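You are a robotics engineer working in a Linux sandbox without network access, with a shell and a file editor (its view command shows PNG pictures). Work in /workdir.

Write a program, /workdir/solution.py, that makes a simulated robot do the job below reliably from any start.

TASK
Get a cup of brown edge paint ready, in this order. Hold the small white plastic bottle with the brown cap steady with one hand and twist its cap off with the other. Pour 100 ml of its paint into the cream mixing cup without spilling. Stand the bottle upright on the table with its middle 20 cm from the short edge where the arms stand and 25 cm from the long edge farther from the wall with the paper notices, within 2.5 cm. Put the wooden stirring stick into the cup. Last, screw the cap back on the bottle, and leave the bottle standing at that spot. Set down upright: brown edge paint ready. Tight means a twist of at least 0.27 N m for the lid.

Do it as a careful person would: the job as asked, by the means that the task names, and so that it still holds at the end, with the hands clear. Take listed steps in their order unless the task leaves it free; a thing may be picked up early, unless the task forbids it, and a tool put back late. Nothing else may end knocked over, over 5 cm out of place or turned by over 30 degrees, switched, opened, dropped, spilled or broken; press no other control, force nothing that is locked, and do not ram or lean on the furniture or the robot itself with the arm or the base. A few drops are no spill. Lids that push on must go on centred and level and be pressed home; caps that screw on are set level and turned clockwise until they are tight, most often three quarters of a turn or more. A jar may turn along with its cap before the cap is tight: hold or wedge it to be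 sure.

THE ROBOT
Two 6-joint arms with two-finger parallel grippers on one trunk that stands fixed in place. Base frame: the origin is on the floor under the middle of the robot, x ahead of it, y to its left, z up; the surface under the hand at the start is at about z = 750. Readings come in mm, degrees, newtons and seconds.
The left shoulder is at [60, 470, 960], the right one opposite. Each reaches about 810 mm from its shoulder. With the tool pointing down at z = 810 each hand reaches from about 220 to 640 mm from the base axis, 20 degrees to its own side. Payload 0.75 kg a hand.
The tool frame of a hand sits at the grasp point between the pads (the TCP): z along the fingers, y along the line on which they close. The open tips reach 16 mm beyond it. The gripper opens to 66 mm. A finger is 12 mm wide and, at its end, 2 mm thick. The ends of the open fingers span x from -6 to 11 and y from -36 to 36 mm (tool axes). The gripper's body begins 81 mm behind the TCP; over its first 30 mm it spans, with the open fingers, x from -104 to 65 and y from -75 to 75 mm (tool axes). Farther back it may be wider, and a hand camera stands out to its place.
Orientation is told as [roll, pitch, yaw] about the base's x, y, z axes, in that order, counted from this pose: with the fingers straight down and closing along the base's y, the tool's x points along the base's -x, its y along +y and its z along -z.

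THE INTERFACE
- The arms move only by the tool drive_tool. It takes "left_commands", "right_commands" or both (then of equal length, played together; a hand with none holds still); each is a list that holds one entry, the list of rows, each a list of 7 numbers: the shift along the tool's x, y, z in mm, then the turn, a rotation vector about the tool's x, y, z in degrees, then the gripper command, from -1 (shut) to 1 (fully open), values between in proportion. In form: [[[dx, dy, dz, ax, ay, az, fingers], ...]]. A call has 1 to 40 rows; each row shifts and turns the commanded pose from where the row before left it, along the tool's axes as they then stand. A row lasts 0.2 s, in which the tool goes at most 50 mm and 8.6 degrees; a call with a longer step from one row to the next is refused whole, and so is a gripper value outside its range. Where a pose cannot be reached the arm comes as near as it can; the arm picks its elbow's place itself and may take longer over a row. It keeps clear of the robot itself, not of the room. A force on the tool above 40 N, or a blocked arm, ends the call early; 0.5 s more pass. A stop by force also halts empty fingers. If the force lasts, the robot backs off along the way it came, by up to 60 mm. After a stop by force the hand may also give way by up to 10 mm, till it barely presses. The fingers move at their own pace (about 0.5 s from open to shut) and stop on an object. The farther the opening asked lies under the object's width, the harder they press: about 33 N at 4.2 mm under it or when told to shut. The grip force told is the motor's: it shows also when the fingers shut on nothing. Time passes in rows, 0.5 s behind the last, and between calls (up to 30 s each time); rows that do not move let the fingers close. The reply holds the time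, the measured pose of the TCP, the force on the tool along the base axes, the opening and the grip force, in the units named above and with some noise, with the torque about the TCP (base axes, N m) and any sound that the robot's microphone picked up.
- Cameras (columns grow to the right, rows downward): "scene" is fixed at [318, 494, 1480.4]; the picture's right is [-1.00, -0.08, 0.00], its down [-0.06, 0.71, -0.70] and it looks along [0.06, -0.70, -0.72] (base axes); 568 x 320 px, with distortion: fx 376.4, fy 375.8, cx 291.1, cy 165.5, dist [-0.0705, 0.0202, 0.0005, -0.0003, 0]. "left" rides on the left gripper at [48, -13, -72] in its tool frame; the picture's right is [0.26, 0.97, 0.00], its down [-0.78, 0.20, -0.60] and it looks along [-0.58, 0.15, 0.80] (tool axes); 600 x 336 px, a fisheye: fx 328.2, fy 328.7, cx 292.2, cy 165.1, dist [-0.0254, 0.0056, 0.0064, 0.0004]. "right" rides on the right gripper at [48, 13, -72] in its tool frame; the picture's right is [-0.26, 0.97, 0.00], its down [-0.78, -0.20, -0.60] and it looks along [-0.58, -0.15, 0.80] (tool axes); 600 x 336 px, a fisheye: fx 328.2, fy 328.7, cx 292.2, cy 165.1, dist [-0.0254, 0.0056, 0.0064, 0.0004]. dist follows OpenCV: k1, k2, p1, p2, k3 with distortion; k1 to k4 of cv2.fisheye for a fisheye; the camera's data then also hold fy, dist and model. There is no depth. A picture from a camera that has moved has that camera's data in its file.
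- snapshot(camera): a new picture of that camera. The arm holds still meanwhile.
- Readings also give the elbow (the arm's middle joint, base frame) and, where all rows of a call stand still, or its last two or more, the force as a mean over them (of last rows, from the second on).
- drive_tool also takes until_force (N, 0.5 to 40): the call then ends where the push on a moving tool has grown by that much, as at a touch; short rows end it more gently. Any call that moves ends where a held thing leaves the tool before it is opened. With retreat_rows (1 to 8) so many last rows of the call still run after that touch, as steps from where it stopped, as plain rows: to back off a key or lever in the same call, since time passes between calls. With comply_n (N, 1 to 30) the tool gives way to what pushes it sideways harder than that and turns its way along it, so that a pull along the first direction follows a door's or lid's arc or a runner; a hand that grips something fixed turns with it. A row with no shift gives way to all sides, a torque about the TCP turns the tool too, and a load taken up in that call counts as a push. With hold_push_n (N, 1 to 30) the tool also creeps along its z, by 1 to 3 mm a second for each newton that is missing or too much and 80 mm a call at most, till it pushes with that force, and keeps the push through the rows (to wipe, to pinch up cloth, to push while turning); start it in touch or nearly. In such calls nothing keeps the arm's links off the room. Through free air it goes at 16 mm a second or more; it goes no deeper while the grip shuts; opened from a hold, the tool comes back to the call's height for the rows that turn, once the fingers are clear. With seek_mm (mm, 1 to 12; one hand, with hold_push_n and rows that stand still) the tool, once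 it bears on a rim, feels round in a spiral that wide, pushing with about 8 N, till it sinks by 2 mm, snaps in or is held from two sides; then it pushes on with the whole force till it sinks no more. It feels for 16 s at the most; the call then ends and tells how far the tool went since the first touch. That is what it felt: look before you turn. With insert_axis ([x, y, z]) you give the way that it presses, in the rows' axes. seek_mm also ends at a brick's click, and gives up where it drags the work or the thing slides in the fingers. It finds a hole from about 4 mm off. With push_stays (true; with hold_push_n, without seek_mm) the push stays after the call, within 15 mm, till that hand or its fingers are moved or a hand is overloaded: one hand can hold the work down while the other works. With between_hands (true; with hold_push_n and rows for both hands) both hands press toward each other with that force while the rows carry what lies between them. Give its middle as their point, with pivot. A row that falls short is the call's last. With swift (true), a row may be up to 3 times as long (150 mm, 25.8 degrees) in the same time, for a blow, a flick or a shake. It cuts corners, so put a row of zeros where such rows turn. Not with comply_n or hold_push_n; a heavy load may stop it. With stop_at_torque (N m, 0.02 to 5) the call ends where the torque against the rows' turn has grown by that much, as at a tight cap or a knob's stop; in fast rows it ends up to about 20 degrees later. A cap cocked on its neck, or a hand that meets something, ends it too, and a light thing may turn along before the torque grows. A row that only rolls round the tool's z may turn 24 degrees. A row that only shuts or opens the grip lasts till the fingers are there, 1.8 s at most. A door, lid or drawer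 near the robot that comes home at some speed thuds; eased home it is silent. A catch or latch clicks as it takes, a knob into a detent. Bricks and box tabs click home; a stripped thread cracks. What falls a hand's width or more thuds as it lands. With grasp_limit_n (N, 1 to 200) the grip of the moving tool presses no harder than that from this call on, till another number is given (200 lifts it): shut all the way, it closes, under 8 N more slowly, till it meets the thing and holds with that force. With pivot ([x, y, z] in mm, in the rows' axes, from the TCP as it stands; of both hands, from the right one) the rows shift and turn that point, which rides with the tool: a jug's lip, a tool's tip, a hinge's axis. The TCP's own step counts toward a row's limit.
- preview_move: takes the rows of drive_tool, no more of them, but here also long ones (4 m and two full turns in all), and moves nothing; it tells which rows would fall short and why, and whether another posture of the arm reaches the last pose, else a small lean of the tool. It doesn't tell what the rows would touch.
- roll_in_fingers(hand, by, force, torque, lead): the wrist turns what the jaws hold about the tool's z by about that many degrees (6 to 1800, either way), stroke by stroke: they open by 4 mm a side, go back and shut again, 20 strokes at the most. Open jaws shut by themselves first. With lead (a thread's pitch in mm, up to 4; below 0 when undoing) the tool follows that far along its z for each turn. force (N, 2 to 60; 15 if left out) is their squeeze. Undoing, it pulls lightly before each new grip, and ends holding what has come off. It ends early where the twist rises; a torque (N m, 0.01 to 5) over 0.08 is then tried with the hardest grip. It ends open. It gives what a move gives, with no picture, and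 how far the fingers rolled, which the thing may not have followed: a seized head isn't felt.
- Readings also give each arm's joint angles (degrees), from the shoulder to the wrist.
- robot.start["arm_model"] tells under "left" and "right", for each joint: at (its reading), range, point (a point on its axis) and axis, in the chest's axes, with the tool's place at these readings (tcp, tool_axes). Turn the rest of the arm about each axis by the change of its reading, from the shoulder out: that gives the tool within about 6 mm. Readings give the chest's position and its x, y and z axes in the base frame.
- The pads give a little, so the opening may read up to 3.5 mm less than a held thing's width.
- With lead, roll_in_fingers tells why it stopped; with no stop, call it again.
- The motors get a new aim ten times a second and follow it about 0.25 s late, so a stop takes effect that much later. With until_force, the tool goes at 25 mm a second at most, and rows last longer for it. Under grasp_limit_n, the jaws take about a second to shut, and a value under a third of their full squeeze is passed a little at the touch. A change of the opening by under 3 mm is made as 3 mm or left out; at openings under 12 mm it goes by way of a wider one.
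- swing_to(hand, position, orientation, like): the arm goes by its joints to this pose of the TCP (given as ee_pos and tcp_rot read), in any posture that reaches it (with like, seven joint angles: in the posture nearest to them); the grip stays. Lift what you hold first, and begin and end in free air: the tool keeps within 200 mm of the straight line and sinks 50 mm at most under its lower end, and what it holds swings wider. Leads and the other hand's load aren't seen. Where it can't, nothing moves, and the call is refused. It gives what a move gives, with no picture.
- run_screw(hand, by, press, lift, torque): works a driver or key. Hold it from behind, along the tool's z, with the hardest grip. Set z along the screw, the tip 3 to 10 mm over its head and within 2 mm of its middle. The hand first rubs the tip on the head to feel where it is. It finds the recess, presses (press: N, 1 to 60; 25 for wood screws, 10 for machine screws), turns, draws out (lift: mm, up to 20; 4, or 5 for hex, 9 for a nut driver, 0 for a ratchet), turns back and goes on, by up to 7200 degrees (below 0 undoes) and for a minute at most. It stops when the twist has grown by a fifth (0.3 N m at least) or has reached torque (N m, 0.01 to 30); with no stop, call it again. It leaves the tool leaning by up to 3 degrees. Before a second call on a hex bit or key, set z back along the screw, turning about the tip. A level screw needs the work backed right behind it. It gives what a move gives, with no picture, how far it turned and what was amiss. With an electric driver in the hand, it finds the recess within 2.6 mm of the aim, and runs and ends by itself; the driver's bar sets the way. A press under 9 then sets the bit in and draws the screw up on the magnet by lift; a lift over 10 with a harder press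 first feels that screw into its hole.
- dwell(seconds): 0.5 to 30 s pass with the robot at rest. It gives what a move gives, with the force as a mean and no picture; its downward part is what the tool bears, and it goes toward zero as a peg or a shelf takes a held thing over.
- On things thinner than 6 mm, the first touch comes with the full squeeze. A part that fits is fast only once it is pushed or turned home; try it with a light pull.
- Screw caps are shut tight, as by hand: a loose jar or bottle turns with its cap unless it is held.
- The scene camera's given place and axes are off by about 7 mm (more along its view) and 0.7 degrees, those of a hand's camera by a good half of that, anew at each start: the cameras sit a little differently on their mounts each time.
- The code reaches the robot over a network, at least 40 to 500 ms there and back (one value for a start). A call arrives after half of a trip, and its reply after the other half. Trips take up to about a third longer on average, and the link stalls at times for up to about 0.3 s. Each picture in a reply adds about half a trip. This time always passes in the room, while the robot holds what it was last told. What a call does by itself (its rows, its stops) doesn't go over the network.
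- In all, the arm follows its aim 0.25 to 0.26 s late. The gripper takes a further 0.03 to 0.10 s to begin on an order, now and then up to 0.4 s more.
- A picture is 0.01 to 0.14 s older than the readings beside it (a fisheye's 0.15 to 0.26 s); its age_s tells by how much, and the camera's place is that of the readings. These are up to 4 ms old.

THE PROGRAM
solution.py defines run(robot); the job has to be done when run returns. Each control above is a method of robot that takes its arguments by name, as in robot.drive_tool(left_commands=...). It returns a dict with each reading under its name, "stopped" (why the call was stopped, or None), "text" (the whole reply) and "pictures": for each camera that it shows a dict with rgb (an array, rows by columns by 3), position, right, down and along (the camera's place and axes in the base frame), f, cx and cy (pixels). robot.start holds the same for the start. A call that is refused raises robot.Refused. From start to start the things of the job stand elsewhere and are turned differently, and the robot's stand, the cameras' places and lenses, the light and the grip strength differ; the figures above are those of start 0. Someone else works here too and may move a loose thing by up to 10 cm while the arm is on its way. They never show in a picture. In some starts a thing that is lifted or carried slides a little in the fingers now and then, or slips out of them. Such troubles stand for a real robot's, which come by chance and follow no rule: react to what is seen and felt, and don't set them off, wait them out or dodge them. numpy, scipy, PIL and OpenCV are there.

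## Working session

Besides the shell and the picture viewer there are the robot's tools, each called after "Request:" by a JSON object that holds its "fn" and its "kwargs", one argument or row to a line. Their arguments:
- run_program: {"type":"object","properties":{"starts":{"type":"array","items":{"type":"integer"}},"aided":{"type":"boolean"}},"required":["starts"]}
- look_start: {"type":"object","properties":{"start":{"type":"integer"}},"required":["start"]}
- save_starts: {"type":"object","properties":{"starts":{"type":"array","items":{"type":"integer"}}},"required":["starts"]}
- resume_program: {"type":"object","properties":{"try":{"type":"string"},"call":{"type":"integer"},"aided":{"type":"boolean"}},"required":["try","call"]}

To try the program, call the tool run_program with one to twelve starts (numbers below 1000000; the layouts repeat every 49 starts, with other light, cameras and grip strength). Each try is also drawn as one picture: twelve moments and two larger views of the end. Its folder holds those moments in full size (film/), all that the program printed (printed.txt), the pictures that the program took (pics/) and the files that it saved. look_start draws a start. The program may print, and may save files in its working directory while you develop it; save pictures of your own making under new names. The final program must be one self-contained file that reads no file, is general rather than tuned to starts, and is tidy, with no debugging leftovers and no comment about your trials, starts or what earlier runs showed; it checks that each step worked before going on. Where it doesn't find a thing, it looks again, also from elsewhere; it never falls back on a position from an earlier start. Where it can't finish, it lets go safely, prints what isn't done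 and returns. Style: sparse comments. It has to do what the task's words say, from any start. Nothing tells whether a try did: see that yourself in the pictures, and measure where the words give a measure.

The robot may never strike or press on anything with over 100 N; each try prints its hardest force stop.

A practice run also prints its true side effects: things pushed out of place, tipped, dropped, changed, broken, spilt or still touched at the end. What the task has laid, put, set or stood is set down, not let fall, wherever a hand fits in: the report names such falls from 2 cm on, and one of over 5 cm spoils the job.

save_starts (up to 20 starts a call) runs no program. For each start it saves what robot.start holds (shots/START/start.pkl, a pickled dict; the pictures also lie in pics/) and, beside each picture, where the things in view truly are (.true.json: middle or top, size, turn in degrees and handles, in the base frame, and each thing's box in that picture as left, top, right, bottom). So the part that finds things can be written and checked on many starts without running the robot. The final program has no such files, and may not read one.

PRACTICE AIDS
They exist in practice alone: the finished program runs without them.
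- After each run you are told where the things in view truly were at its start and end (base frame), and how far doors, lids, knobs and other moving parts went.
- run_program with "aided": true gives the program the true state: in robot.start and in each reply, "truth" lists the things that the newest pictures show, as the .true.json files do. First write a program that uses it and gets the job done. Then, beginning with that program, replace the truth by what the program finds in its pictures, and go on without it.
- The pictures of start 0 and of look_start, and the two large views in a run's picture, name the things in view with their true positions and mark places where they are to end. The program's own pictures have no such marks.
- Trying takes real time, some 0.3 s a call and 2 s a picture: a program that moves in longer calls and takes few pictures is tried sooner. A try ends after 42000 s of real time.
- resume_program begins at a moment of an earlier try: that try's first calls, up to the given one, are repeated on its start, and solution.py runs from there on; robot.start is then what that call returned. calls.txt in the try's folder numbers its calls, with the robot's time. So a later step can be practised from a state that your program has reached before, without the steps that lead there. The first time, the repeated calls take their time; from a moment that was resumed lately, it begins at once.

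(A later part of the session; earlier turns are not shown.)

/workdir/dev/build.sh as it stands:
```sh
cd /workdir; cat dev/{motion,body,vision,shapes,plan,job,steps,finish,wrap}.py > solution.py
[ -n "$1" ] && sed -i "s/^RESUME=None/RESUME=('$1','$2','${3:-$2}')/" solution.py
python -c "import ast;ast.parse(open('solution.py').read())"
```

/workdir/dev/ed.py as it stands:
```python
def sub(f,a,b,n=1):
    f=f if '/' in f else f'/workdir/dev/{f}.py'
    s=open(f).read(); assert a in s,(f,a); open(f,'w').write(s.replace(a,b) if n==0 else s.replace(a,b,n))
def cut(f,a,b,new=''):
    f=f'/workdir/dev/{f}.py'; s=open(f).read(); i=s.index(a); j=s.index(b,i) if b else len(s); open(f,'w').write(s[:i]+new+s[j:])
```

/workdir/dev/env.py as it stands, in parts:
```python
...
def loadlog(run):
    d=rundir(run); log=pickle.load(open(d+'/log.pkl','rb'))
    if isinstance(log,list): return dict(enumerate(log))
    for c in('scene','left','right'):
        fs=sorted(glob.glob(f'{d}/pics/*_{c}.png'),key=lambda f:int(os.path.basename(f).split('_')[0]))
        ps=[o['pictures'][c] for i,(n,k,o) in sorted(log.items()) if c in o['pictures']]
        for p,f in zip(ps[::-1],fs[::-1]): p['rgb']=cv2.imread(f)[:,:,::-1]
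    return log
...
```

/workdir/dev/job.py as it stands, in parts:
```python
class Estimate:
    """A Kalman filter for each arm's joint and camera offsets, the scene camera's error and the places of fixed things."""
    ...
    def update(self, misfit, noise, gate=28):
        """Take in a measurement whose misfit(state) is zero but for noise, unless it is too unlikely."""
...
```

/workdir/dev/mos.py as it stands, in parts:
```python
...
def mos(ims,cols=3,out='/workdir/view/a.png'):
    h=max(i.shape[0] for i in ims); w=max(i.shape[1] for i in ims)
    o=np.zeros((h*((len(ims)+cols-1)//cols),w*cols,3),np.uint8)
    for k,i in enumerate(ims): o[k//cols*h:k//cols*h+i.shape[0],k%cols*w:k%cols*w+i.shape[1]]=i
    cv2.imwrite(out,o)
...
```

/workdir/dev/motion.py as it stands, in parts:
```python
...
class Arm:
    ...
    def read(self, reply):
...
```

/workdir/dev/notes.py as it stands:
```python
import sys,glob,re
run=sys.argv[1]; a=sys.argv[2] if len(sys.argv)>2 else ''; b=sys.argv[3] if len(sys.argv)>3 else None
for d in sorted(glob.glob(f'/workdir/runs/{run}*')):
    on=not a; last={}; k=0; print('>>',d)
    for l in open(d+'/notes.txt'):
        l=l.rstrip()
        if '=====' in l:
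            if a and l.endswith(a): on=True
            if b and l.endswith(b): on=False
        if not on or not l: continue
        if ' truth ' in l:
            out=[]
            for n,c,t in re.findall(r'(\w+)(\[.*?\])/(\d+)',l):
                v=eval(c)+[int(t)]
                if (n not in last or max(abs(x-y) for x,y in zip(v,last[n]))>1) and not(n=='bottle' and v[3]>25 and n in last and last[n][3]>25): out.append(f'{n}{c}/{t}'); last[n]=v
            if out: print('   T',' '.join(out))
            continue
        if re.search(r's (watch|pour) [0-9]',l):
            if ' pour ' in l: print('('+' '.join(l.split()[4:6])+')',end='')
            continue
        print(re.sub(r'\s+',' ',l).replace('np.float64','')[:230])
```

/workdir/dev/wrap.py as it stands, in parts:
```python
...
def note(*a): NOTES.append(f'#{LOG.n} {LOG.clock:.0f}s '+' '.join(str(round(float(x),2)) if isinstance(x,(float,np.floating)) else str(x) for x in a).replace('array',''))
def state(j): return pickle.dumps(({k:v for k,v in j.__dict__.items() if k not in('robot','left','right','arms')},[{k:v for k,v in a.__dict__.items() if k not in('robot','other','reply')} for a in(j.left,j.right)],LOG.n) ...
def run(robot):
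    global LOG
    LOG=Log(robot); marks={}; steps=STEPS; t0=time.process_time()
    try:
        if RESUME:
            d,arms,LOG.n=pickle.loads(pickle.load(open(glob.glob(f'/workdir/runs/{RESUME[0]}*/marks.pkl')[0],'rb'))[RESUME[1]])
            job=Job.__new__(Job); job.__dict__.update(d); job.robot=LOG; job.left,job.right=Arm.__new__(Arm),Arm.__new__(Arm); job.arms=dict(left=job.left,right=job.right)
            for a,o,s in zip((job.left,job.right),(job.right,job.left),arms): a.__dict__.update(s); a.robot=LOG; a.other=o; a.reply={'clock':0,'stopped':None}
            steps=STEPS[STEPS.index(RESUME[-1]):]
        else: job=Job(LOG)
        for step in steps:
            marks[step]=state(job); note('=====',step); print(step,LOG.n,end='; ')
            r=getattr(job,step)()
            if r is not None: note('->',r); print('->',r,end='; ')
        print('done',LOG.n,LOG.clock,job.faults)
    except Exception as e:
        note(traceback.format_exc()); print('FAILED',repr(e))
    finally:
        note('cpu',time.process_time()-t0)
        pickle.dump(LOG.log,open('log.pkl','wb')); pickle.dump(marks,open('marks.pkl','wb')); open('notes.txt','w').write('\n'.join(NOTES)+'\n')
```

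Request:
{"fn": "run_program", "kwargs": {
  "starts": [7,13,17,46,33,21],
  "aided": true
}}

```text
start 7: the program ran to its end; ended at 0 s after 0 calls; force stops 0; side effects: none; picture: runs/021_start7/film.png
truly, at the start (base frame, mm): brown paint bottle middle [301.0, -144.0, 824.0], turned 167.0 degrees; mixing cup middle [484.0, 10.0, 795.0], turned -48.0 degrees; steel table top [830.0, -220.0, 750.0], turned -90.0 degrees; stirring stick middle [345.0, 10.0, 752.0], turned 158.0 degrees; lid middle [301.0, -144.0, 893.0], turned 167.0 degrees; leather tab middle [378.0, -317.0, 761.0], turned 74.0 degrees; leather tab middle [385.0, -340.0, 763.0], turned 6.0 degrees; leather tab middle [408.0, -299.0, 758.0], turned -36.0 degrees; leather tab middle [409.0, -277.0, 757.0], turned 5.0 degrees; leather tab middle [388.0, -325.0, 759.0], turned -56.0 degrees; leather tab middle [382.0, -270.0, 754.0], turned 33.0 degrees; leather tab middle [419.0, -258.0, 758.0], turned 1.0 degrees; leather tab middle [362.0, -342.0, 761.0], turned -64.0 degrees; leather tab middle [416.0, -268.0, 756.0], turned -33.0 degrees; leather tab middle [414.0, -295.0, 757.0], turned 11.0 degrees; leather tab middle [370.0, -275.0, 752.0], turned 75.0 degrees
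truly, at the end (base frame, mm): brown paint bottle middle [301.0, -144.0, 824.0], turned 167.0 degrees; mixing cup middle [484.0, 10.0, 795.0], turned -48.0 degrees; steel table top [830.0, -220.0, 750.0], turned -90.0 degrees; stirring stick middle [345.0, 10.0, 752.0], turned 158.0 degrees; lid middle [301.0, -144.0, 893.0], turned 167.0 degrees; leather tab middle [378.0, -317.0, 761.0], turned 74.0 degrees; leather tab middle [385.0, -340.0, 763.0], turned 6.0 degrees; leather tab middle [408.0, -299.0, 758.0], turned -36.0 degrees; leather tab middle [409.0, -277.0, 757.0], turned 5.0 degrees; leather tab middle [388.0, -325.0, 759.0], turned -56.0 degrees; leather tab middle [382.0, -270.0, 754.0], turned 33.0 degrees; leather tab middle [419.0, -258.0, 758.0], turned 1.0 degrees; leather tab middle [362.0, -342.0, 761.0], turned -64.0 degrees; leather tab middle [416.0, -268.0, 756.0], turned -33.0 degrees; leather tab middle [414.0, -295.0, 757.0], turned 11.0 degrees; leather tab middle [370.0, -275.0, 752.0], turned 75.0 degrees
FAILED PicklingError("Can't pickle <class '<run_path>.Estimate'>: import of module '<run_path>' failed")

start 13: the program ran to its end; ended at 0 s after 0 calls; force stops 0; side effects: none; picture: runs/021_start13/film.png
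truly, at the start (base frame, mm): brown paint bottle middle [368.0, -91.0, 824.0], turned -3.0 degrees; mixing cup middle [514.0, 28.0, 795.0], turned -66.0 degrees; steel table top [830.0, -270.0, 750.0], turned -90.0 degrees; stirring stick middle [250.0, -113.0, 752.0], turned -88.0 degrees; lid middle [368.0, -91.0, 893.0], turned -3.0 degrees; leather tab middle [419.0, -308.0, 758.0], turned 1.0 degrees; leather tab middle [399.0, -274.0, 751.0], turned -45.0 degrees; leather tab middle [416.0, -318.0, 756.0], turned -33.0 degrees; leather tab middle [382.0, -320.0, 754.0], turned 33.0 degrees; leather tab middle [409.0, -327.0, 757.0], turned 5.0 degrees; leather tab middle [370.0, -325.0, 752.0], turned 75.0 degrees; leather tab middle [426.0, -304.0, 753.0], turned 3.0 degrees; leather tab middle [445.0, -320.0, 758.0], turned -39.0 degrees; leather tab middle [408.0, -349.0, 758.0], turned -36.0 degrees; leather tab middle [338.0, -323.0, 751.0], turned -40.0 degrees; leather tab middle [347.0, -336.0, 753.0], turned -79.0 degrees
truly, at the end (base frame, mm): brown paint bottle middle [368.0, -91.0, 824.0], turned -3.0 degrees; mixing cup middle [514.0, 28.0, 795.0], turned -66.0 degrees; steel table top [830.0, -270.0, 750.0], turned -90.0 degrees; stirring stick middle [250.0, -113.0, 752.0], turned -88.0 degrees; lid middle [368.0, -91.0, 893.0], turned -3.0 degrees; leather tab middle [419.0, -308.0, 758.0], turned 1.0 degrees; leather tab middle [399.0, -274.0, 751.0], turned -45.0 degrees; leather tab middle [416.0, -318.0, 756.0], turned -33.0 degrees; leather tab middle [382.0, -320.0, 754.0], turned 33.0 degrees; leather tab middle [409.0, -327.0, 757.0], turned 5.0 degrees; leather tab middle [370.0, -325.0, 752.0], turned 75.0 degrees; leather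 tab middle [426.0, -304.0, 753.0], turned 3.0 degrees; leather tab middle [445.0, -320.0, 758.0], turned -39.0 degrees; leather tab middle [408.0, -349.0, 758.0], turned -36.0 degrees; leather tab middle [338.0, -323.0, 751.0], turned -40.0 degrees; leather tab middle [347.0, -336.0, 753.0], turned -79.0 degrees
FAILED PicklingError("Can't pickle <class '<run_path>.Estimate'>: import of module '<run_path>' failed")

start 17: the program ran to its end; ended at 0 s after 0 calls; force stops 0; side effects: none; picture: runs/021_start17/film.png
truly, at the start (base frame, mm): brown paint bottle middle [355.0, -64.0, 824.0], turned -102.0 degrees; mixing cup middle [493.0, -109.0, 795.0], turned -119.0 degrees; steel table top [830.0, -220.0, 750.0], turned -90.0 degrees; stirring stick middle [261.0, 78.0, 752.0], turned 49.0 degrees; lid middle [355.0, -64.0, 893.0], turned -102.0 degrees; leather tab middle [399.0, -224.0, 751.0], turned -45.0 degrees; leather tab middle [339.0, -273.0, 751.0], turned -40.0 degrees; leather tab middle [382.0, -270.0, 754.0], turned 33.0 degrees; leather tab middle [347.0, -286.0, 753.0], turned -79.0 degrees; leather tab middle [370.0, -275.0, 752.0], turned 75.0 degrees; leather tab middle [419.0, -258.0, 758.0], turned 1.0 degrees; leather tab middle [246.0, -286.0, 751.0], turned -66.0 degrees; leather tab middle [270.0, -297.0, 751.0], turned -68.0 degrees; leather tab middle [416.0, -268.0, 756.0], turned -33.0 degrees; leather tab middle [409.0, -277.0, 757.0], turned 5.0 degrees; leather tab middle [426.0, -254.0, 753.0], turned 3.0 degrees
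truly, at the end (base frame, mm): brown paint bottle middle [355.0, -64.0, 824.0], turned -102.0 degrees; mixing cup middle [493.0, -109.0, 795.0], turned -119.0 degrees; steel table top [830.0, -220.0, 750.0], turned -90.0 degrees; stirring stick middle [261.0, 78.0, 752.0], turned 49.0 degrees; lid middle [355.0, -64.0, 893.0], turned -102.0 degrees; leather tab middle [399.0, -224.0, 751.0], turned -45.0 degrees; leather tab middle [339.0, -273.0, 751.0], turned -40.0 degrees; leather tab middle [382.0, -270.0, 754.0], turned 33.0 degrees; leather tab middle [347.0, -286.0, 753.0], turned -79.0 degrees; leather tab middle [370.0, -275.0, 752.0], turned 75.0 degrees; leather tab middle [419.0, -258.0, 758.0], turned 1.0 degrees; leather tab middle [246.0, -286.0, 751.0], turned -66.0 degrees; leather tab middle [270.0, -297.0, 751.0], turned -68.0 degrees; leather tab middle [416.0, -268.0, 756.0], turned -33.0 degrees; leather tab middle [409.0, -277.0, 757.0], turned 5.0 degrees; leather tab middle [426.0, -254.0, 753.0], turned 3.0 degrees
FAILED PicklingError("Can't pickle <class '<run_path>.Estimate'>: import of module '<run_path>' failed")

start 46: the program ran to its end; ended at 0 s after 0 calls; force stops 0; side effects: none; picture: runs/021_start46/film.png
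truly, at the start (base frame, mm): brown paint bottle middle [559.0, 11.0, 824.0], turned -105.0 degrees; mixing cup middle [637.0, 190.0, 795.0], turned 15.0 degrees; steel table top [955.0, 148.0, 750.0], turned -45.0 degrees; stirring stick middle [384.0, -103.0, 752.0], turned -22.0 degrees; lid middle [559.0, 11.0, 893.0], turned -105.0 degrees; leather tab middle [589.0, -311.0, 751.0], turned -21.0 degrees; leather tab middle [578.0, -332.0, 751.0], turned -43.0 degrees; leather tab middle [653.0, -159.0, 751.0], turned 0.0 degrees; leather tab middle [613.0, -302.0, 751.0], turned -23.0 degrees; leather tab middle [644.0, -236.0, 751.0], turned 5.0 degrees
truly, at the end (base frame, mm): brown paint bottle middle [559.0, 11.0, 824.0], turned -105.0 degrees; mixing cup middle [637.0, 190.0, 795.0], turned 15.0 degrees; steel table top [955.0, 148.0, 750.0], turned -45.0 degrees; stirring stick middle [384.0, -103.0, 752.0], turned -22.0 degrees; lid middle [559.0, 11.0, 893.0], turned -105.0 degrees; leather tab middle [589.0, -311.0, 751.0], turned -21.0 degrees; leather tab middle [578.0, -332.0, 751.0], turned -43.0 degrees; leather tab middle [653.0, -159.0, 751.0], turned 0.0 degrees; leather tab middle [613.0, -302.0, 751.0], turned -23.0 degrees; leather tab middle [644.0, -236.0, 751.0], turned 5.0 degrees
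FAILED PicklingError("Can't pickle <class '<run_path>.Estimate'>: import of module '<run_path>' failed")

start 33: the program ran to its end; ended at 0 s after 0 calls; force stops 0; side effects: none; picture: runs/021_start33/film.png
truly, at the start (base frame, mm): brown paint bottle middle [351.0, -265.0, 824.0], turned -45.0 degrees; mixing cup middle [449.0, -18.0, 795.0], turned 76.0 degrees; steel table top [880.0, -270.0, 750.0], turned -90.0 degrees; stirring stick middle [350.0, -152.0, 752.0], turned 120.0 degrees; lid middle [351.0, -265.0, 893.0], turned -45.0 degrees; pink paint box flap middle [314.0, -502.0, 807.0], turned to -0.0 degrees (shut 0.0, open 115.0); leather tab middle [274.0, -343.0, 751.0], turned -88.0 degrees; leather tab middle [296.0, -336.0, 751.0], turned -66.0 degrees; leather tab middle [320.0, -347.0, 751.0], turned -68.0 degrees; leather tab middle [290.0, -418.0, 751.0], turned -58.0 degrees; leather tab middle [371.0, -425.0, 760.0], turned -30.0 degrees; leather tab middle [391.0, -394.0, 758.0], turned 54.0 degrees; leather tab middle [376.0, -402.0, 754.0], turned 37.0 degrees; leather tab middle [382.0, -426.0, 758.0], turned 3.0 degrees; leather tab middle [412.0, -392.0, 761.0], turned -64.0 degrees; leather tab middle [397.0, -336.0, 753.0], turned -79.0 degrees
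truly, at the end (base frame, mm): brown paint bottle middle [351.0, -265.0, 824.0], turned -45.0 degrees; mixing cup middle [449.0, -18.0, 795.0], turned 76.0 degrees; steel table top [880.0, -270.0, 750.0], turned -90.0 degrees; stirring stick middle [350.0, -152.0, 752.0], turned 120.0 degrees; lid middle [351.0, -265.0, 893.0], turned -45.0 degrees; pink paint box flap middle [314.0, -502.0, 807.0], turned to -0.0 degrees (shut 0.0, open 115.0); leather tab middle [274.0, -343.0, 751.0], turned -88.0 degrees; leather tab middle [296.0, -336.0, 751.0], turned -66.0 degrees; leather tab middle [320.0, -347.0, 751.0], turned -68.0 degrees; leather tab middle [290.0, -418.0, 751.0], turned -58.0 degrees; leather tab middle [371.0, -425.0, 760.0], turned -30.0 degrees; leather tab middle [391.0, -394.0, 758.0], turned 54.0 degrees; leather tab middle [376.0, -402.0, 754.0], turned 37.0 degrees; leather tab middle [382.0, -426.0, 758.0], turned 3.0 degrees; leather tab middle [412.0, -392.0, 761.0], turned -64.0 degrees; leather tab middle [397.0, -336.0, 753.0], turned -79.0 degrees
truly, parts that move: pink paint box flap turns from 0 (shut) to 115 (open) degrees: -0 at the start, -0 to -0 on the way, -0 at the end
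FAILED PicklingError("Can't pickle <class '<run_path>.Estimate'>: import of module '<run_path>' failed")

start 21: the program ran to its end; ended at 0 s after 0 calls; force stops 0; side effects: none; picture: runs/021_start21/film.png
truly, at the start (base frame, mm): brown paint bottle middle [305.0, -244.0, 824.0], turned -84.0 degrees; mixing cup middle [568.0, -48.0, 795.0], turned -126.0 degrees; steel table top [830.0, -270.0, 750.0], turned -90.0 degrees; stirring stick middle [369.0, -68.0, 752.0], turned -165.0 degrees; lid middle [305.0, -244.0, 893.0], turned -84.0 degrees; pink paint box flap middle [264.0, -502.0, 807.0], turned to -0.0 degrees (shut 0.0, open 115.0); leather tab middle [362.0, -392.0, 761.0], turned -64.0 degrees; leather tab middle [385.0, -390.0, 763.0], turned 6.0 degrees; leather tab middle [321.0, -425.0, 760.0], turned -30.0 degrees; leather tab middle [378.0, -367.0, 761.0], turned 74.0 degrees; leather tab middle [370.0, -419.0, 759.0], turned 14.0 degrees; leather tab middle [341.0, -395.0, 758.0], turned 54.0 degrees; leather tab middle [332.0, -426.0, 758.0], turned 3.0 degrees; leather tab middle [378.0, -384.0, 758.0], turned 43.0 degrees; leather tab middle [358.0, -398.0, 756.0], turned 25.0 degrees; leather tab middle [388.0, -375.0, 759.0], turned -56.0 degrees
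truly, at the end (base frame, mm): brown paint bottle middle [305.0, -244.0, 824.0], turned -84.0 degrees; mixing cup middle [568.0, -48.0, 795.0], turned -126.0 degrees; steel table top [830.0, -270.0, 750.0], turned -90.0 degrees; stirring stick middle [369.0, -68.0, 752.0], turned -165.0 degrees; lid middle [305.0, -244.0, 893.0], turned -84.0 degrees; pink paint box flap middle [264.0, -502.0, 807.0], turned to -0.0 degrees (shut 0.0, open 115.0); leather tab middle [362.0, -392.0, 761.0], turned -64.0 degrees; leather tab middle [385.0, -390.0, 763.0], turned 6.0 degrees; leather tab middle [321.0, -425.0, 760.0], turned -30.0 degrees; leather tab middle [378.0, -367.0, 761.0], turned 74.0 degrees; leather tab middle [370.0, -419.0, 759.0], turned 14.0 degrees; leather tab middle [341.0, -395.0, 758.0], turned 54.0 degrees; leather tab middle [332.0, -426.0, 758.0], turned 3.0 degrees; leather tab middle [378.0, -384.0, 758.0], turned 43.0 degrees; leather tab middle [358.0, -398.0, 756.0], turned 25.0 degrees; leather tab middle [388.0, -375.0, 759.0], turned -56.0 degrees
truly, parts that move: pink paint box flap turns from 0 (shut) to 115 (open) degrees: -0 at the start, -0 to -0 on the way, -0 at the end
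FAILED PicklingError("Can't pickle <class '<run_path>.Estimate'>: import of module '<run_path>' failed")
```

```bash
cd /workdir/dev; python - <<'E'
from ed import *
sub('wrap',"pickle.dumps(({k:v for k,v","pickle.dumps(({k:(v.__dict__ if k=='known' else v) for k,v")
sub('wrap',"job.__dict__.update(d);","job.__dict__.update(d); job.known=Estimate(); job.known.__dict__.update(d['known']);")
E
bash build.sh
```

```text
(no output)
```

Request:
{"fn": "run_program", "kwargs": {
  "starts": [13],
  "aided": true
}}

```text
start 13: the program ran to its end; ended at 86 s after 31 calls; force stops 0; side effects: none; picture: runs/022_start13/film.png
truly, at the start (base frame, mm): brown paint bottle middle [368.0, -91.0, 824.0], turned -3.0 degrees; mixing cup middle [514.0, 28.0, 795.0], turned -66.0 degrees; steel table top [830.0, -270.0, 750.0], turned -90.0 degrees; stirring stick middle [250.0, -113.0, 752.0], turned -88.0 degrees; lid middle [368.0, -91.0, 893.0], turned -3.0 degrees; leather tab middle [419.0, -308.0, 758.0], turned 1.0 degrees; leather tab middle [399.0, -274.0, 751.0], turned -45.0 degrees; leather tab middle [416.0, -318.0, 756.0], turned -33.0 degrees; leather tab middle [382.0, -320.0, 754.0], turned 33.0 degrees; leather tab middle [409.0, -327.0, 757.0], turned 5.0 degrees; leather tab middle [370.0, -325.0, 752.0], turned 75.0 degrees; leather tab middle [426.0, -304.0, 753.0], turned 3.0 degrees; leather tab middle [445.0, -320.0, 758.0], turned -39.0 degrees; leather tab middle [408.0, -349.0, 758.0], turned -36.0 degrees; leather tab middle [338.0, -323.0, 751.0], turned -40.0 degrees; leather tab middle [347.0, -336.0, 753.0], turned -79.0 degrees
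truly, at the end (base frame, mm): brown paint bottle middle [368.0, -91.0, 824.0], turned -3.0 degrees; mixing cup middle [514.0, 28.0, 795.0], turned -66.0 degrees; steel table top [830.0, -270.0, 750.0], turned -90.0 degrees; stirring stick middle [250.0, -113.0, 752.0], turned -88.0 degrees; pink paint box flap middle [264.0, -502.0, 807.0], turned to -0.0 degrees (shut 0.0, open 115.0); edge paint box middle [260.0, -544.0, 788.0], turned -95.0 degrees; pink box roller middle [258.0, -574.0, 794.0], turned to 0.0 degrees (shut 0.0, open 360.0); leather tab middle [240.0, -418.0, 751.0], turned -58.0 degrees; leather tab middle [321.0, -425.0, 760.0], turned -30.0 degrees; leather tab middle [319.0, -446.0, 754.0], turned -45.0 degrees; leather tab middle [332.0, -426.0, 758.0], turned 3.0 degrees; leather tab middle [325.0, -468.0, 755.0], turned -63.0 degrees; leather tab middle [323.0, -432.0, 753.0], turned -13.0 degrees; leather tab middle [343.0, -449.0, 759.0], turned -43.0 degrees; round bamboo stand middle [274.0, -549.0, 759.0], turned -90.0 degrees; leather tab middle [326.0, -402.0, 754.0], turned 37.0 degrees
truly, parts that move: pink paint box flap turns from 0 (shut) to 115 (open) degrees: -0 at the start, -0 to -0 on the way, -0 at the end; pink box roller turns from 0 (shut) to 360 (open) degrees: 0 at the start, 0 to 0 on the way, 0 at the end
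survey 0; done 31 85.3 []
```

```bash
cd /workdir/dev; python notes.py 022_start13
```

```text
>> /workdir/runs/022_start13
#0 0s ===== survey
   T bottle[368, -91, 824]/0 cup[514, 28, 795]/0 stick[250, -113, 752]/0 lid[368, -91, 893]/0
#1 0s learn scene bottle True [-364.5 96.6 0. -0.3 0.6] 1.6
#2 0s learn scene cup True [-511. -24.4 -0. -0.4 1. ] 3.0
#2 0s plan look 7 gap 50 [-81. 45. 46. 35. 94. -43.]
#4 5s learn left cup True [ 6.8 -39.7 11.6 -1.2 1.4] 4.6
#4 5s learn left bottle True [-9.4 0. 0.8 -0.4 0.4] 1.5
#4 5s dq [-1. 0. -0.1 1.8 -1.9 4.1] [0.7 0.5 0.9 0.6 0.9 1.3]
#4 5s plan look 9 gap 50 [-84. 31. 81. 65. 75. 93.]
#6 11s learn left cup True [-2.2 1.3 0.8 -0.3 -0.6] 0.5
#6 11s learn left bottle True [-1.4 -1.2 -0.8 -0.7 -0.3] 1.6
#6 11s dq [-0.9 -0. -0.1 1.7 -2.2 4.7] [0.7 0.5 0.8 0.4 0.6 0.9]
#6 11s plan look 20 gap 50 [-27. 42. 45. 132. -82. 77.]
#8 18s dq [-0.9 -0. -0.1 1.7 -2.2 4.7] [0.7 0.5 0.8 0.4 0.6 0.9]
#8 18s plan look 24 gap 50 [-22. 37. 63. 138. -70. -28.]
#10 23s learn left cup True [-4. 2.4 -5.6 -2.1 0.7] 3.2
#10 23s learn left bottle True [-2.7 0.4 -3. -0.7 1.8] 4.2
#10 23s dq [-1. 0.3 -0.2 2.3 -2.3 4.8] [0.6 0.2 0.4 0.2 0.2 0.6]
#10 23s plan look 23 gap 50 [ -18. 36. 73. 124. -84. -156.]
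#12 29s learn left cup True [ 2.8 -6.3 -5.4 0.1 0.5] 4.5
#12 29s learn left bottle True [-0.7 0.7 -1.2 -0.8 0.6] 1.3
#12 29s dq [-1.1 0.3 -0.2 2.5 -2.1 4.8] [0.6 0.2 0.3 0.1 0.2 0.5]
#12 29s plan look 7 gap 50 [-47. 17. 84. 151. -86. 120.]
#15 39s corner [208.03 112.16 -0.11 -0.02] 40 36
#15 39s plan look 7 gap 50 [-53. 31. 86. 153. -77. 139.]
#17 42s corner [207.93 111.95 -0.12 0.27] 34 37
#17 42s learn left table True [-207.9 -111.9 0.1 -0.3] 1.1
#19 54s plan look 3 gap 50 [30. 11. 90. 39. 64. 53.]
#21 56s learn right cup True [ -0.2 2.8 -14.2 3.7 0.7] 5.8
#21 56s learn right bottle True [ 1.3 -3.4 -2.6 0.4 0.9] 1.5
#21 56s dq [ 0.7 0.3 0. -2.7 0.7 -2.1] [0.4 0.5 0.8 0.7 0.8 1. ]
#21 56s plan look 7 gap 50 [ 81. 8. 115. -57. 62. 9.]
#23 62s learn right cup True [10.5 -1.8 -4.3 0.3 -0. ] 2.6
#23 62s learn right bottle True [-0.6 0.4 0.6 0.2 -0.3] 0.4
#23 62s dq [ 0.4 0.4 -0.1 -2.5 1.3 -2.3] [0.2 0.4 0.6 0.3 0.4 0.6]
#23 62s plan look 8 gap 50 [ 75. -3. 129. -84. 42. -69.]
#25 67s learn right cup True [ 1.9 1.1 0.6 0.6 -0.7] 1.6
#25 67s learn right bottle True [ 0.9 0.7 -0.9 0.3 -0.2] 0.4
#25 67s dq [ 0.4 0.6 -0.3 -2.5 1.4 -2.4] [0.2 0.4 0.5 0.3 0.2 0.6]
#25 67s plan look 23 gap 50 [ 79. 21. 84. -32. 73. 69.]
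#27 74s learn right cup True [3.4 1.6 0.1 0.4 0.1] 1.0
#27 74s learn right bottle True [-2.1 0.5 1.9 0.3 0.5] 1.0
#27 74s dq [ 0.4 0.4 -0.1 -2.6 1.4 -2.5] [0.2 0.3 0.4 0.2 0.2 0.5]
#27 74s plan look 32 gap 50 [ 17. 35. 61. 38. 82. -137.]
#29 81s learn right cup True [-0.7 5.1 -0. 0.4 0. ] 2.0
#29 81s learn right bottle True [-4.1 2.8 -2.4 -0.5 0. ] 2.2
#29 81s dq [ 0.4 0.4 -0.1 -2.5 1.4 -2.6] [0.2 0.3 0.3 0.1 0.2 0.5]
#31 85s learn scene cup True [-0.4 -1. 0. -0.4 1. ] 0.2
#31 85s learn scene bottle True [ 0.6 1.6 0. -0.3 0.4] 0.3
#31 85s survey [365.97 -95.46 898. ] [512.17 22.22 840. ] [202.21 109.1 -0.72] [ 399.05 -143.4 898. ] 0
#31 85s cpu 9.6
```

```bash
cd /workdir/dev; python notes.py 020_start3 align_cap leave | cut -c1-110 | head -40; cat > /tmp/a.py <<'E'
PARTS=['motion','body','vision','shapes']; exec(open('/workdir/dev/env.py').read())
log=loadlog('020_start3')
for i,(n,k,o) in sorted(log.items()):
    if i>0 and 'right_torque' in o and o['right_grip_width']<34 and i>max(log)-32 and n=='drive_tool' and 'right_commands' in k:
        r=np.array(k['right_commands'][0]); print(i,len(r),r[:,5].sum().round(1),o['right_joint angles'][6],o['right_torque'],o['right_ft_force'],o['right_ee_pos'],o['left_ee_pos'])
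log=loadlog('022_start13')
mos([cv2.cvtColor(log[i][2]['pictures'][c]['rgb'].copy(),cv2.COLOR_RGB2BGR) for i,c in((4,'left'),(8,'left'),(10,'left'),(17,'left'))],2)
E
cat mos.py; python /tmp/a.py
```

```text
>> /workdir/runs/020_start3
#225 231s ===== align_cap
#225 231s plan the bottle's mouth 5 gap 40 [ 43. 27. 82. 0. 71. -160.]
   T bottle[400, -145, 824]/0 cup[492, -7, 795]/0 stick[509, -12, 820]/60 lid[406, -143, 964]/3
#227 237s cap in hand [-1.28 -0.67 10.22 -1.38 0.49] 36 48
#228 237s sight right [ 401.36 -147.16 899.48] [0.81 1.29] 0.77 tool [-10.29 0.26 75.58]
#228 237s off [ -5.5 -2.48 -30.7 ]
   T lid[400, -146, 933]/1
#232 241s sight right [ 401.01 -146.81 900.21] [0.71 1. ] 0.85 tool [-0.39 -1.65 44.09]
#232 241s off [ 0.15 0.97 -20.86]
   T lid[399, -146, 913]/1
#239 246s sight right [ 400.23 -147.06 900.78] [1.18 1.2 ] 0.81 tool [-1.25 -1. 22.91]
#239 246s off [0.07 0.32 0.3 ]
#239 246s ===== seat_cap
#240 249s pressed -3.09 [3.3 4.5 8.5]
   T lid[399, -146, 897]/1
#241 249s -> True
#241 249s ===== tighten
#242 258s twist 149.79 0.04 -4.92 None
#243 264s STOPPED drive_tool stopped in row 22 (right hand): the torque grew by the amount asked; the commande
#243 264s twist 251.51 -0.27 -5.78 None
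#244 265s STOPPED drive_tool stopped in row 3 (right hand): the torque grew by the amount asked; the commanded
#244 265s twist 253.58 -0.32 -5.78 None
#245 266s STOPPED drive_tool stopped in row 3 (right hand): the torque grew by the amount asked; the commanded
#245 266s twist 255.72 -0.32 -5.78 None
#246 267s STOPPED drive_tool stopped in row 3 (right hand): the torque grew by the amount asked; the commanded
#246 267s twist 257.6 -0.25 -5.88 None
#247 268s STOPPED drive_tool stopped in row 3 (right hand): the torque grew by the amount asked; the commanded
#247 268s twist 259.86 -0.45 -5.98 None
#248 269s STOPPED drive_tool stopped in row 3 (right hand): the torque grew by the amount asked; the commanded
#248 269s twist 261.33 -0.22 -5.98 None
#249 270s STOPPED drive_tool stopped in row 3 (right hand): the torque grew by the amount asked; the commanded
#249 270s twist 262.71 -0.2 -6.08 None
#250 271s STOPPED drive_tool stopped in row 3 (right hand): the torque grew by the amount asked; the commanded
#250 271s twist 264.09 -0.18 -6.07 None
#251 272s STOPPED drive_tool stopped in row 3 (right hand): the torque grew by the amount asked; the commanded
#251 272s twist 265.57 -0.24 -6.07 None
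#252 274s STOPPED drive_tool stopped in row 3 (right hand): the torque grew by the amount asked; the commanded
#252 274s twist 266.75 -0.18 -6.07 None
#253 275s STOPPED drive_tool stopped in row 3 (right hand): the torque grew by the amount asked; the commanded
import sys,cv2,numpy as np,glob,os
def mos(ims,cols=3,out='/workdir/view/a.png'):
    h=max(i.shape[0] for i in ims); w=max(i.shape[1] for i in ims)
    o=np.zeros((h*((len(ims)+cols-1)//cols),w*cols,3),np.uint8)
    for k,i in enumerate(ims): o[k//cols*h:k//cols*h+i.shape[0],k%cols*w:k%cols*w+i.shape[1]]=i
    cv2.imwrite(out,o)
if __name__=='__main__':
    ims=[]
    for f in sys.argv[2:]:
        im=cv2.imread(f); cv2.putText(im,os.path.basename(f)[:-4],(5,18),0,0.55,(0,0,255),2); ims.append(im)
    mos(ims,int(sys.argv[1]))
294 13 38.9 126.1 [0.26, -0.5, 0.1] [-7.6, -7.5, -3.5] [393.0, -143.6, 905.4] [400.6, -149.5, 827.0]
295 13 38.8 126.5 [0.24, -0.4, 0.08] [-9.0, -7.3, -4.5] [392.7, -143.6, 905.4] [400.4, -149.6, 827.0]
296 13 38.4 126.6 [0.28, -0.48, 0.05] [-8.7, -8.3, -4.1] [392.5, -143.6, 905.4] [400.1, -149.9, 827.1]
297 13 38.4 126.7 [0.35, -0.48, 0.07] [-8.3, -8.0, -5.6] [392.5, -143.5, 905.2] [400.0, -149.9, 827.1]
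298 13 38.3 126.7 [0.29, -0.5, 0.07] [-8.1, -7.8, -4.6] [392.4, -143.5, 905.2] [399.9, -149.9, 827.1]
299 13 38.2 126.7 [0.31, -0.49, 0.09] [-8.2, -6.9, -4.1] [392.3, -143.6, 905.2] [399.7, -150.0, 827.1]
300 13 38.2 127.0 [0.24, -0.44, 0.02] [-8.5, -7.8, -3.9] [392.0, -143.6, 905.3] [399.5, -150.0, 827.2]
301 13 38.0 127.1 [0.19, -0.47, 0.08] [-8.5, -8.0, -4.0] [391.8, -143.7, 905.4] [399.3, -150.1, 827.2]
302 13 37.8 127.1 [0.23, -0.49, 0.08] [-9.3, -7.7, -3.8] [391.5, -143.8, 905.4] [398.7, -150.5, 827.1]
303 13 37.9 127.3 [0.28, -0.52, 0.09] [-8.5, -8.6, -4.2] [391.3, -143.8, 905.5] [398.5, -150.6, 827.2]
304 13 37.6 127.3 [0.25, -0.51, 0.13] [-7.6, -9.0, -4.8] [391.0, -143.9, 905.4] [398.1, -150.6, 827.4]
305 13 37.7 127.3 [0.26, -0.48, 0.07] [-8.8, -7.6, -4.9] [390.8, -143.9, 905.5] [398.0, -150.7, 827.5]
306 13 37.6 127.4 [0.26, -0.47, 0.11] [-8.1, -7.7, -4.3] [390.6, -144.0, 905.4] [397.7, -150.8, 827.5]
307 13 37.6 127.4 [0.25, -0.46, 0.1] [-7.9, -7.7, -3.5] [390.4, -144.1, 905.6] [397.4, -151.0, 827.3]
308 13 37.5 127.5 [0.24, -0.49, 0.09] [-7.6, -7.3, -3.8] [390.2, -144.2, 905.7] [397.1, -151.2, 827.4]
309 12 37.5 127.5 [0.26, -0.46, 0.11] [-9.5, -8.8, -4.9] [390.0, -144.3, 905.7] [396.7, -151.3, 827.5]
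310 12 37.4 127.5 [0.29, -0.52, 0.07] [-9.5, -8.6, -4.6] [389.6, -144.4, 905.7] [396.6, -151.4, 827.5]
311 12 37.4 127.9 [0.26, -0.53, 0.04] [-8.3, -8.0, -4.2] [389.3, -144.3, 905.7] [396.4, -151.4, 827.5]
312 12 37.1 127.9 [0.21, -0.47, 0.12] [-8.0, -8.0, -5.0] [389.2, -144.3, 905.8] [396.2, -151.5, 827.6]
313 12 36.9 128.0 [0.24, -0.48, 0.13] [-8.9, -8.3, -4.8] [389.2, -144.3, 905.8] [396.2, -151.5, 827.6]
314 12 36.9 128.0 [0.32, -0.47, 0.15] [-9.2, -8.2, -4.5] [389.1, -144.3, 905.8] [396.2, -151.5, 827.6]
315 1 3.0 128.3 [-0.2, 0.23, 0.66] [4.1, 2.0, 0.7] [389.1, -144.3, 905.8] [396.3, -151.5, 827.6]
317 1 -2.5 128.1 [-0.14, 0.27, 0.21] [8.7, 9.6, -0.1] [389.0, -144.3, 905.6] [396.2, -151.5, 827.6]
```

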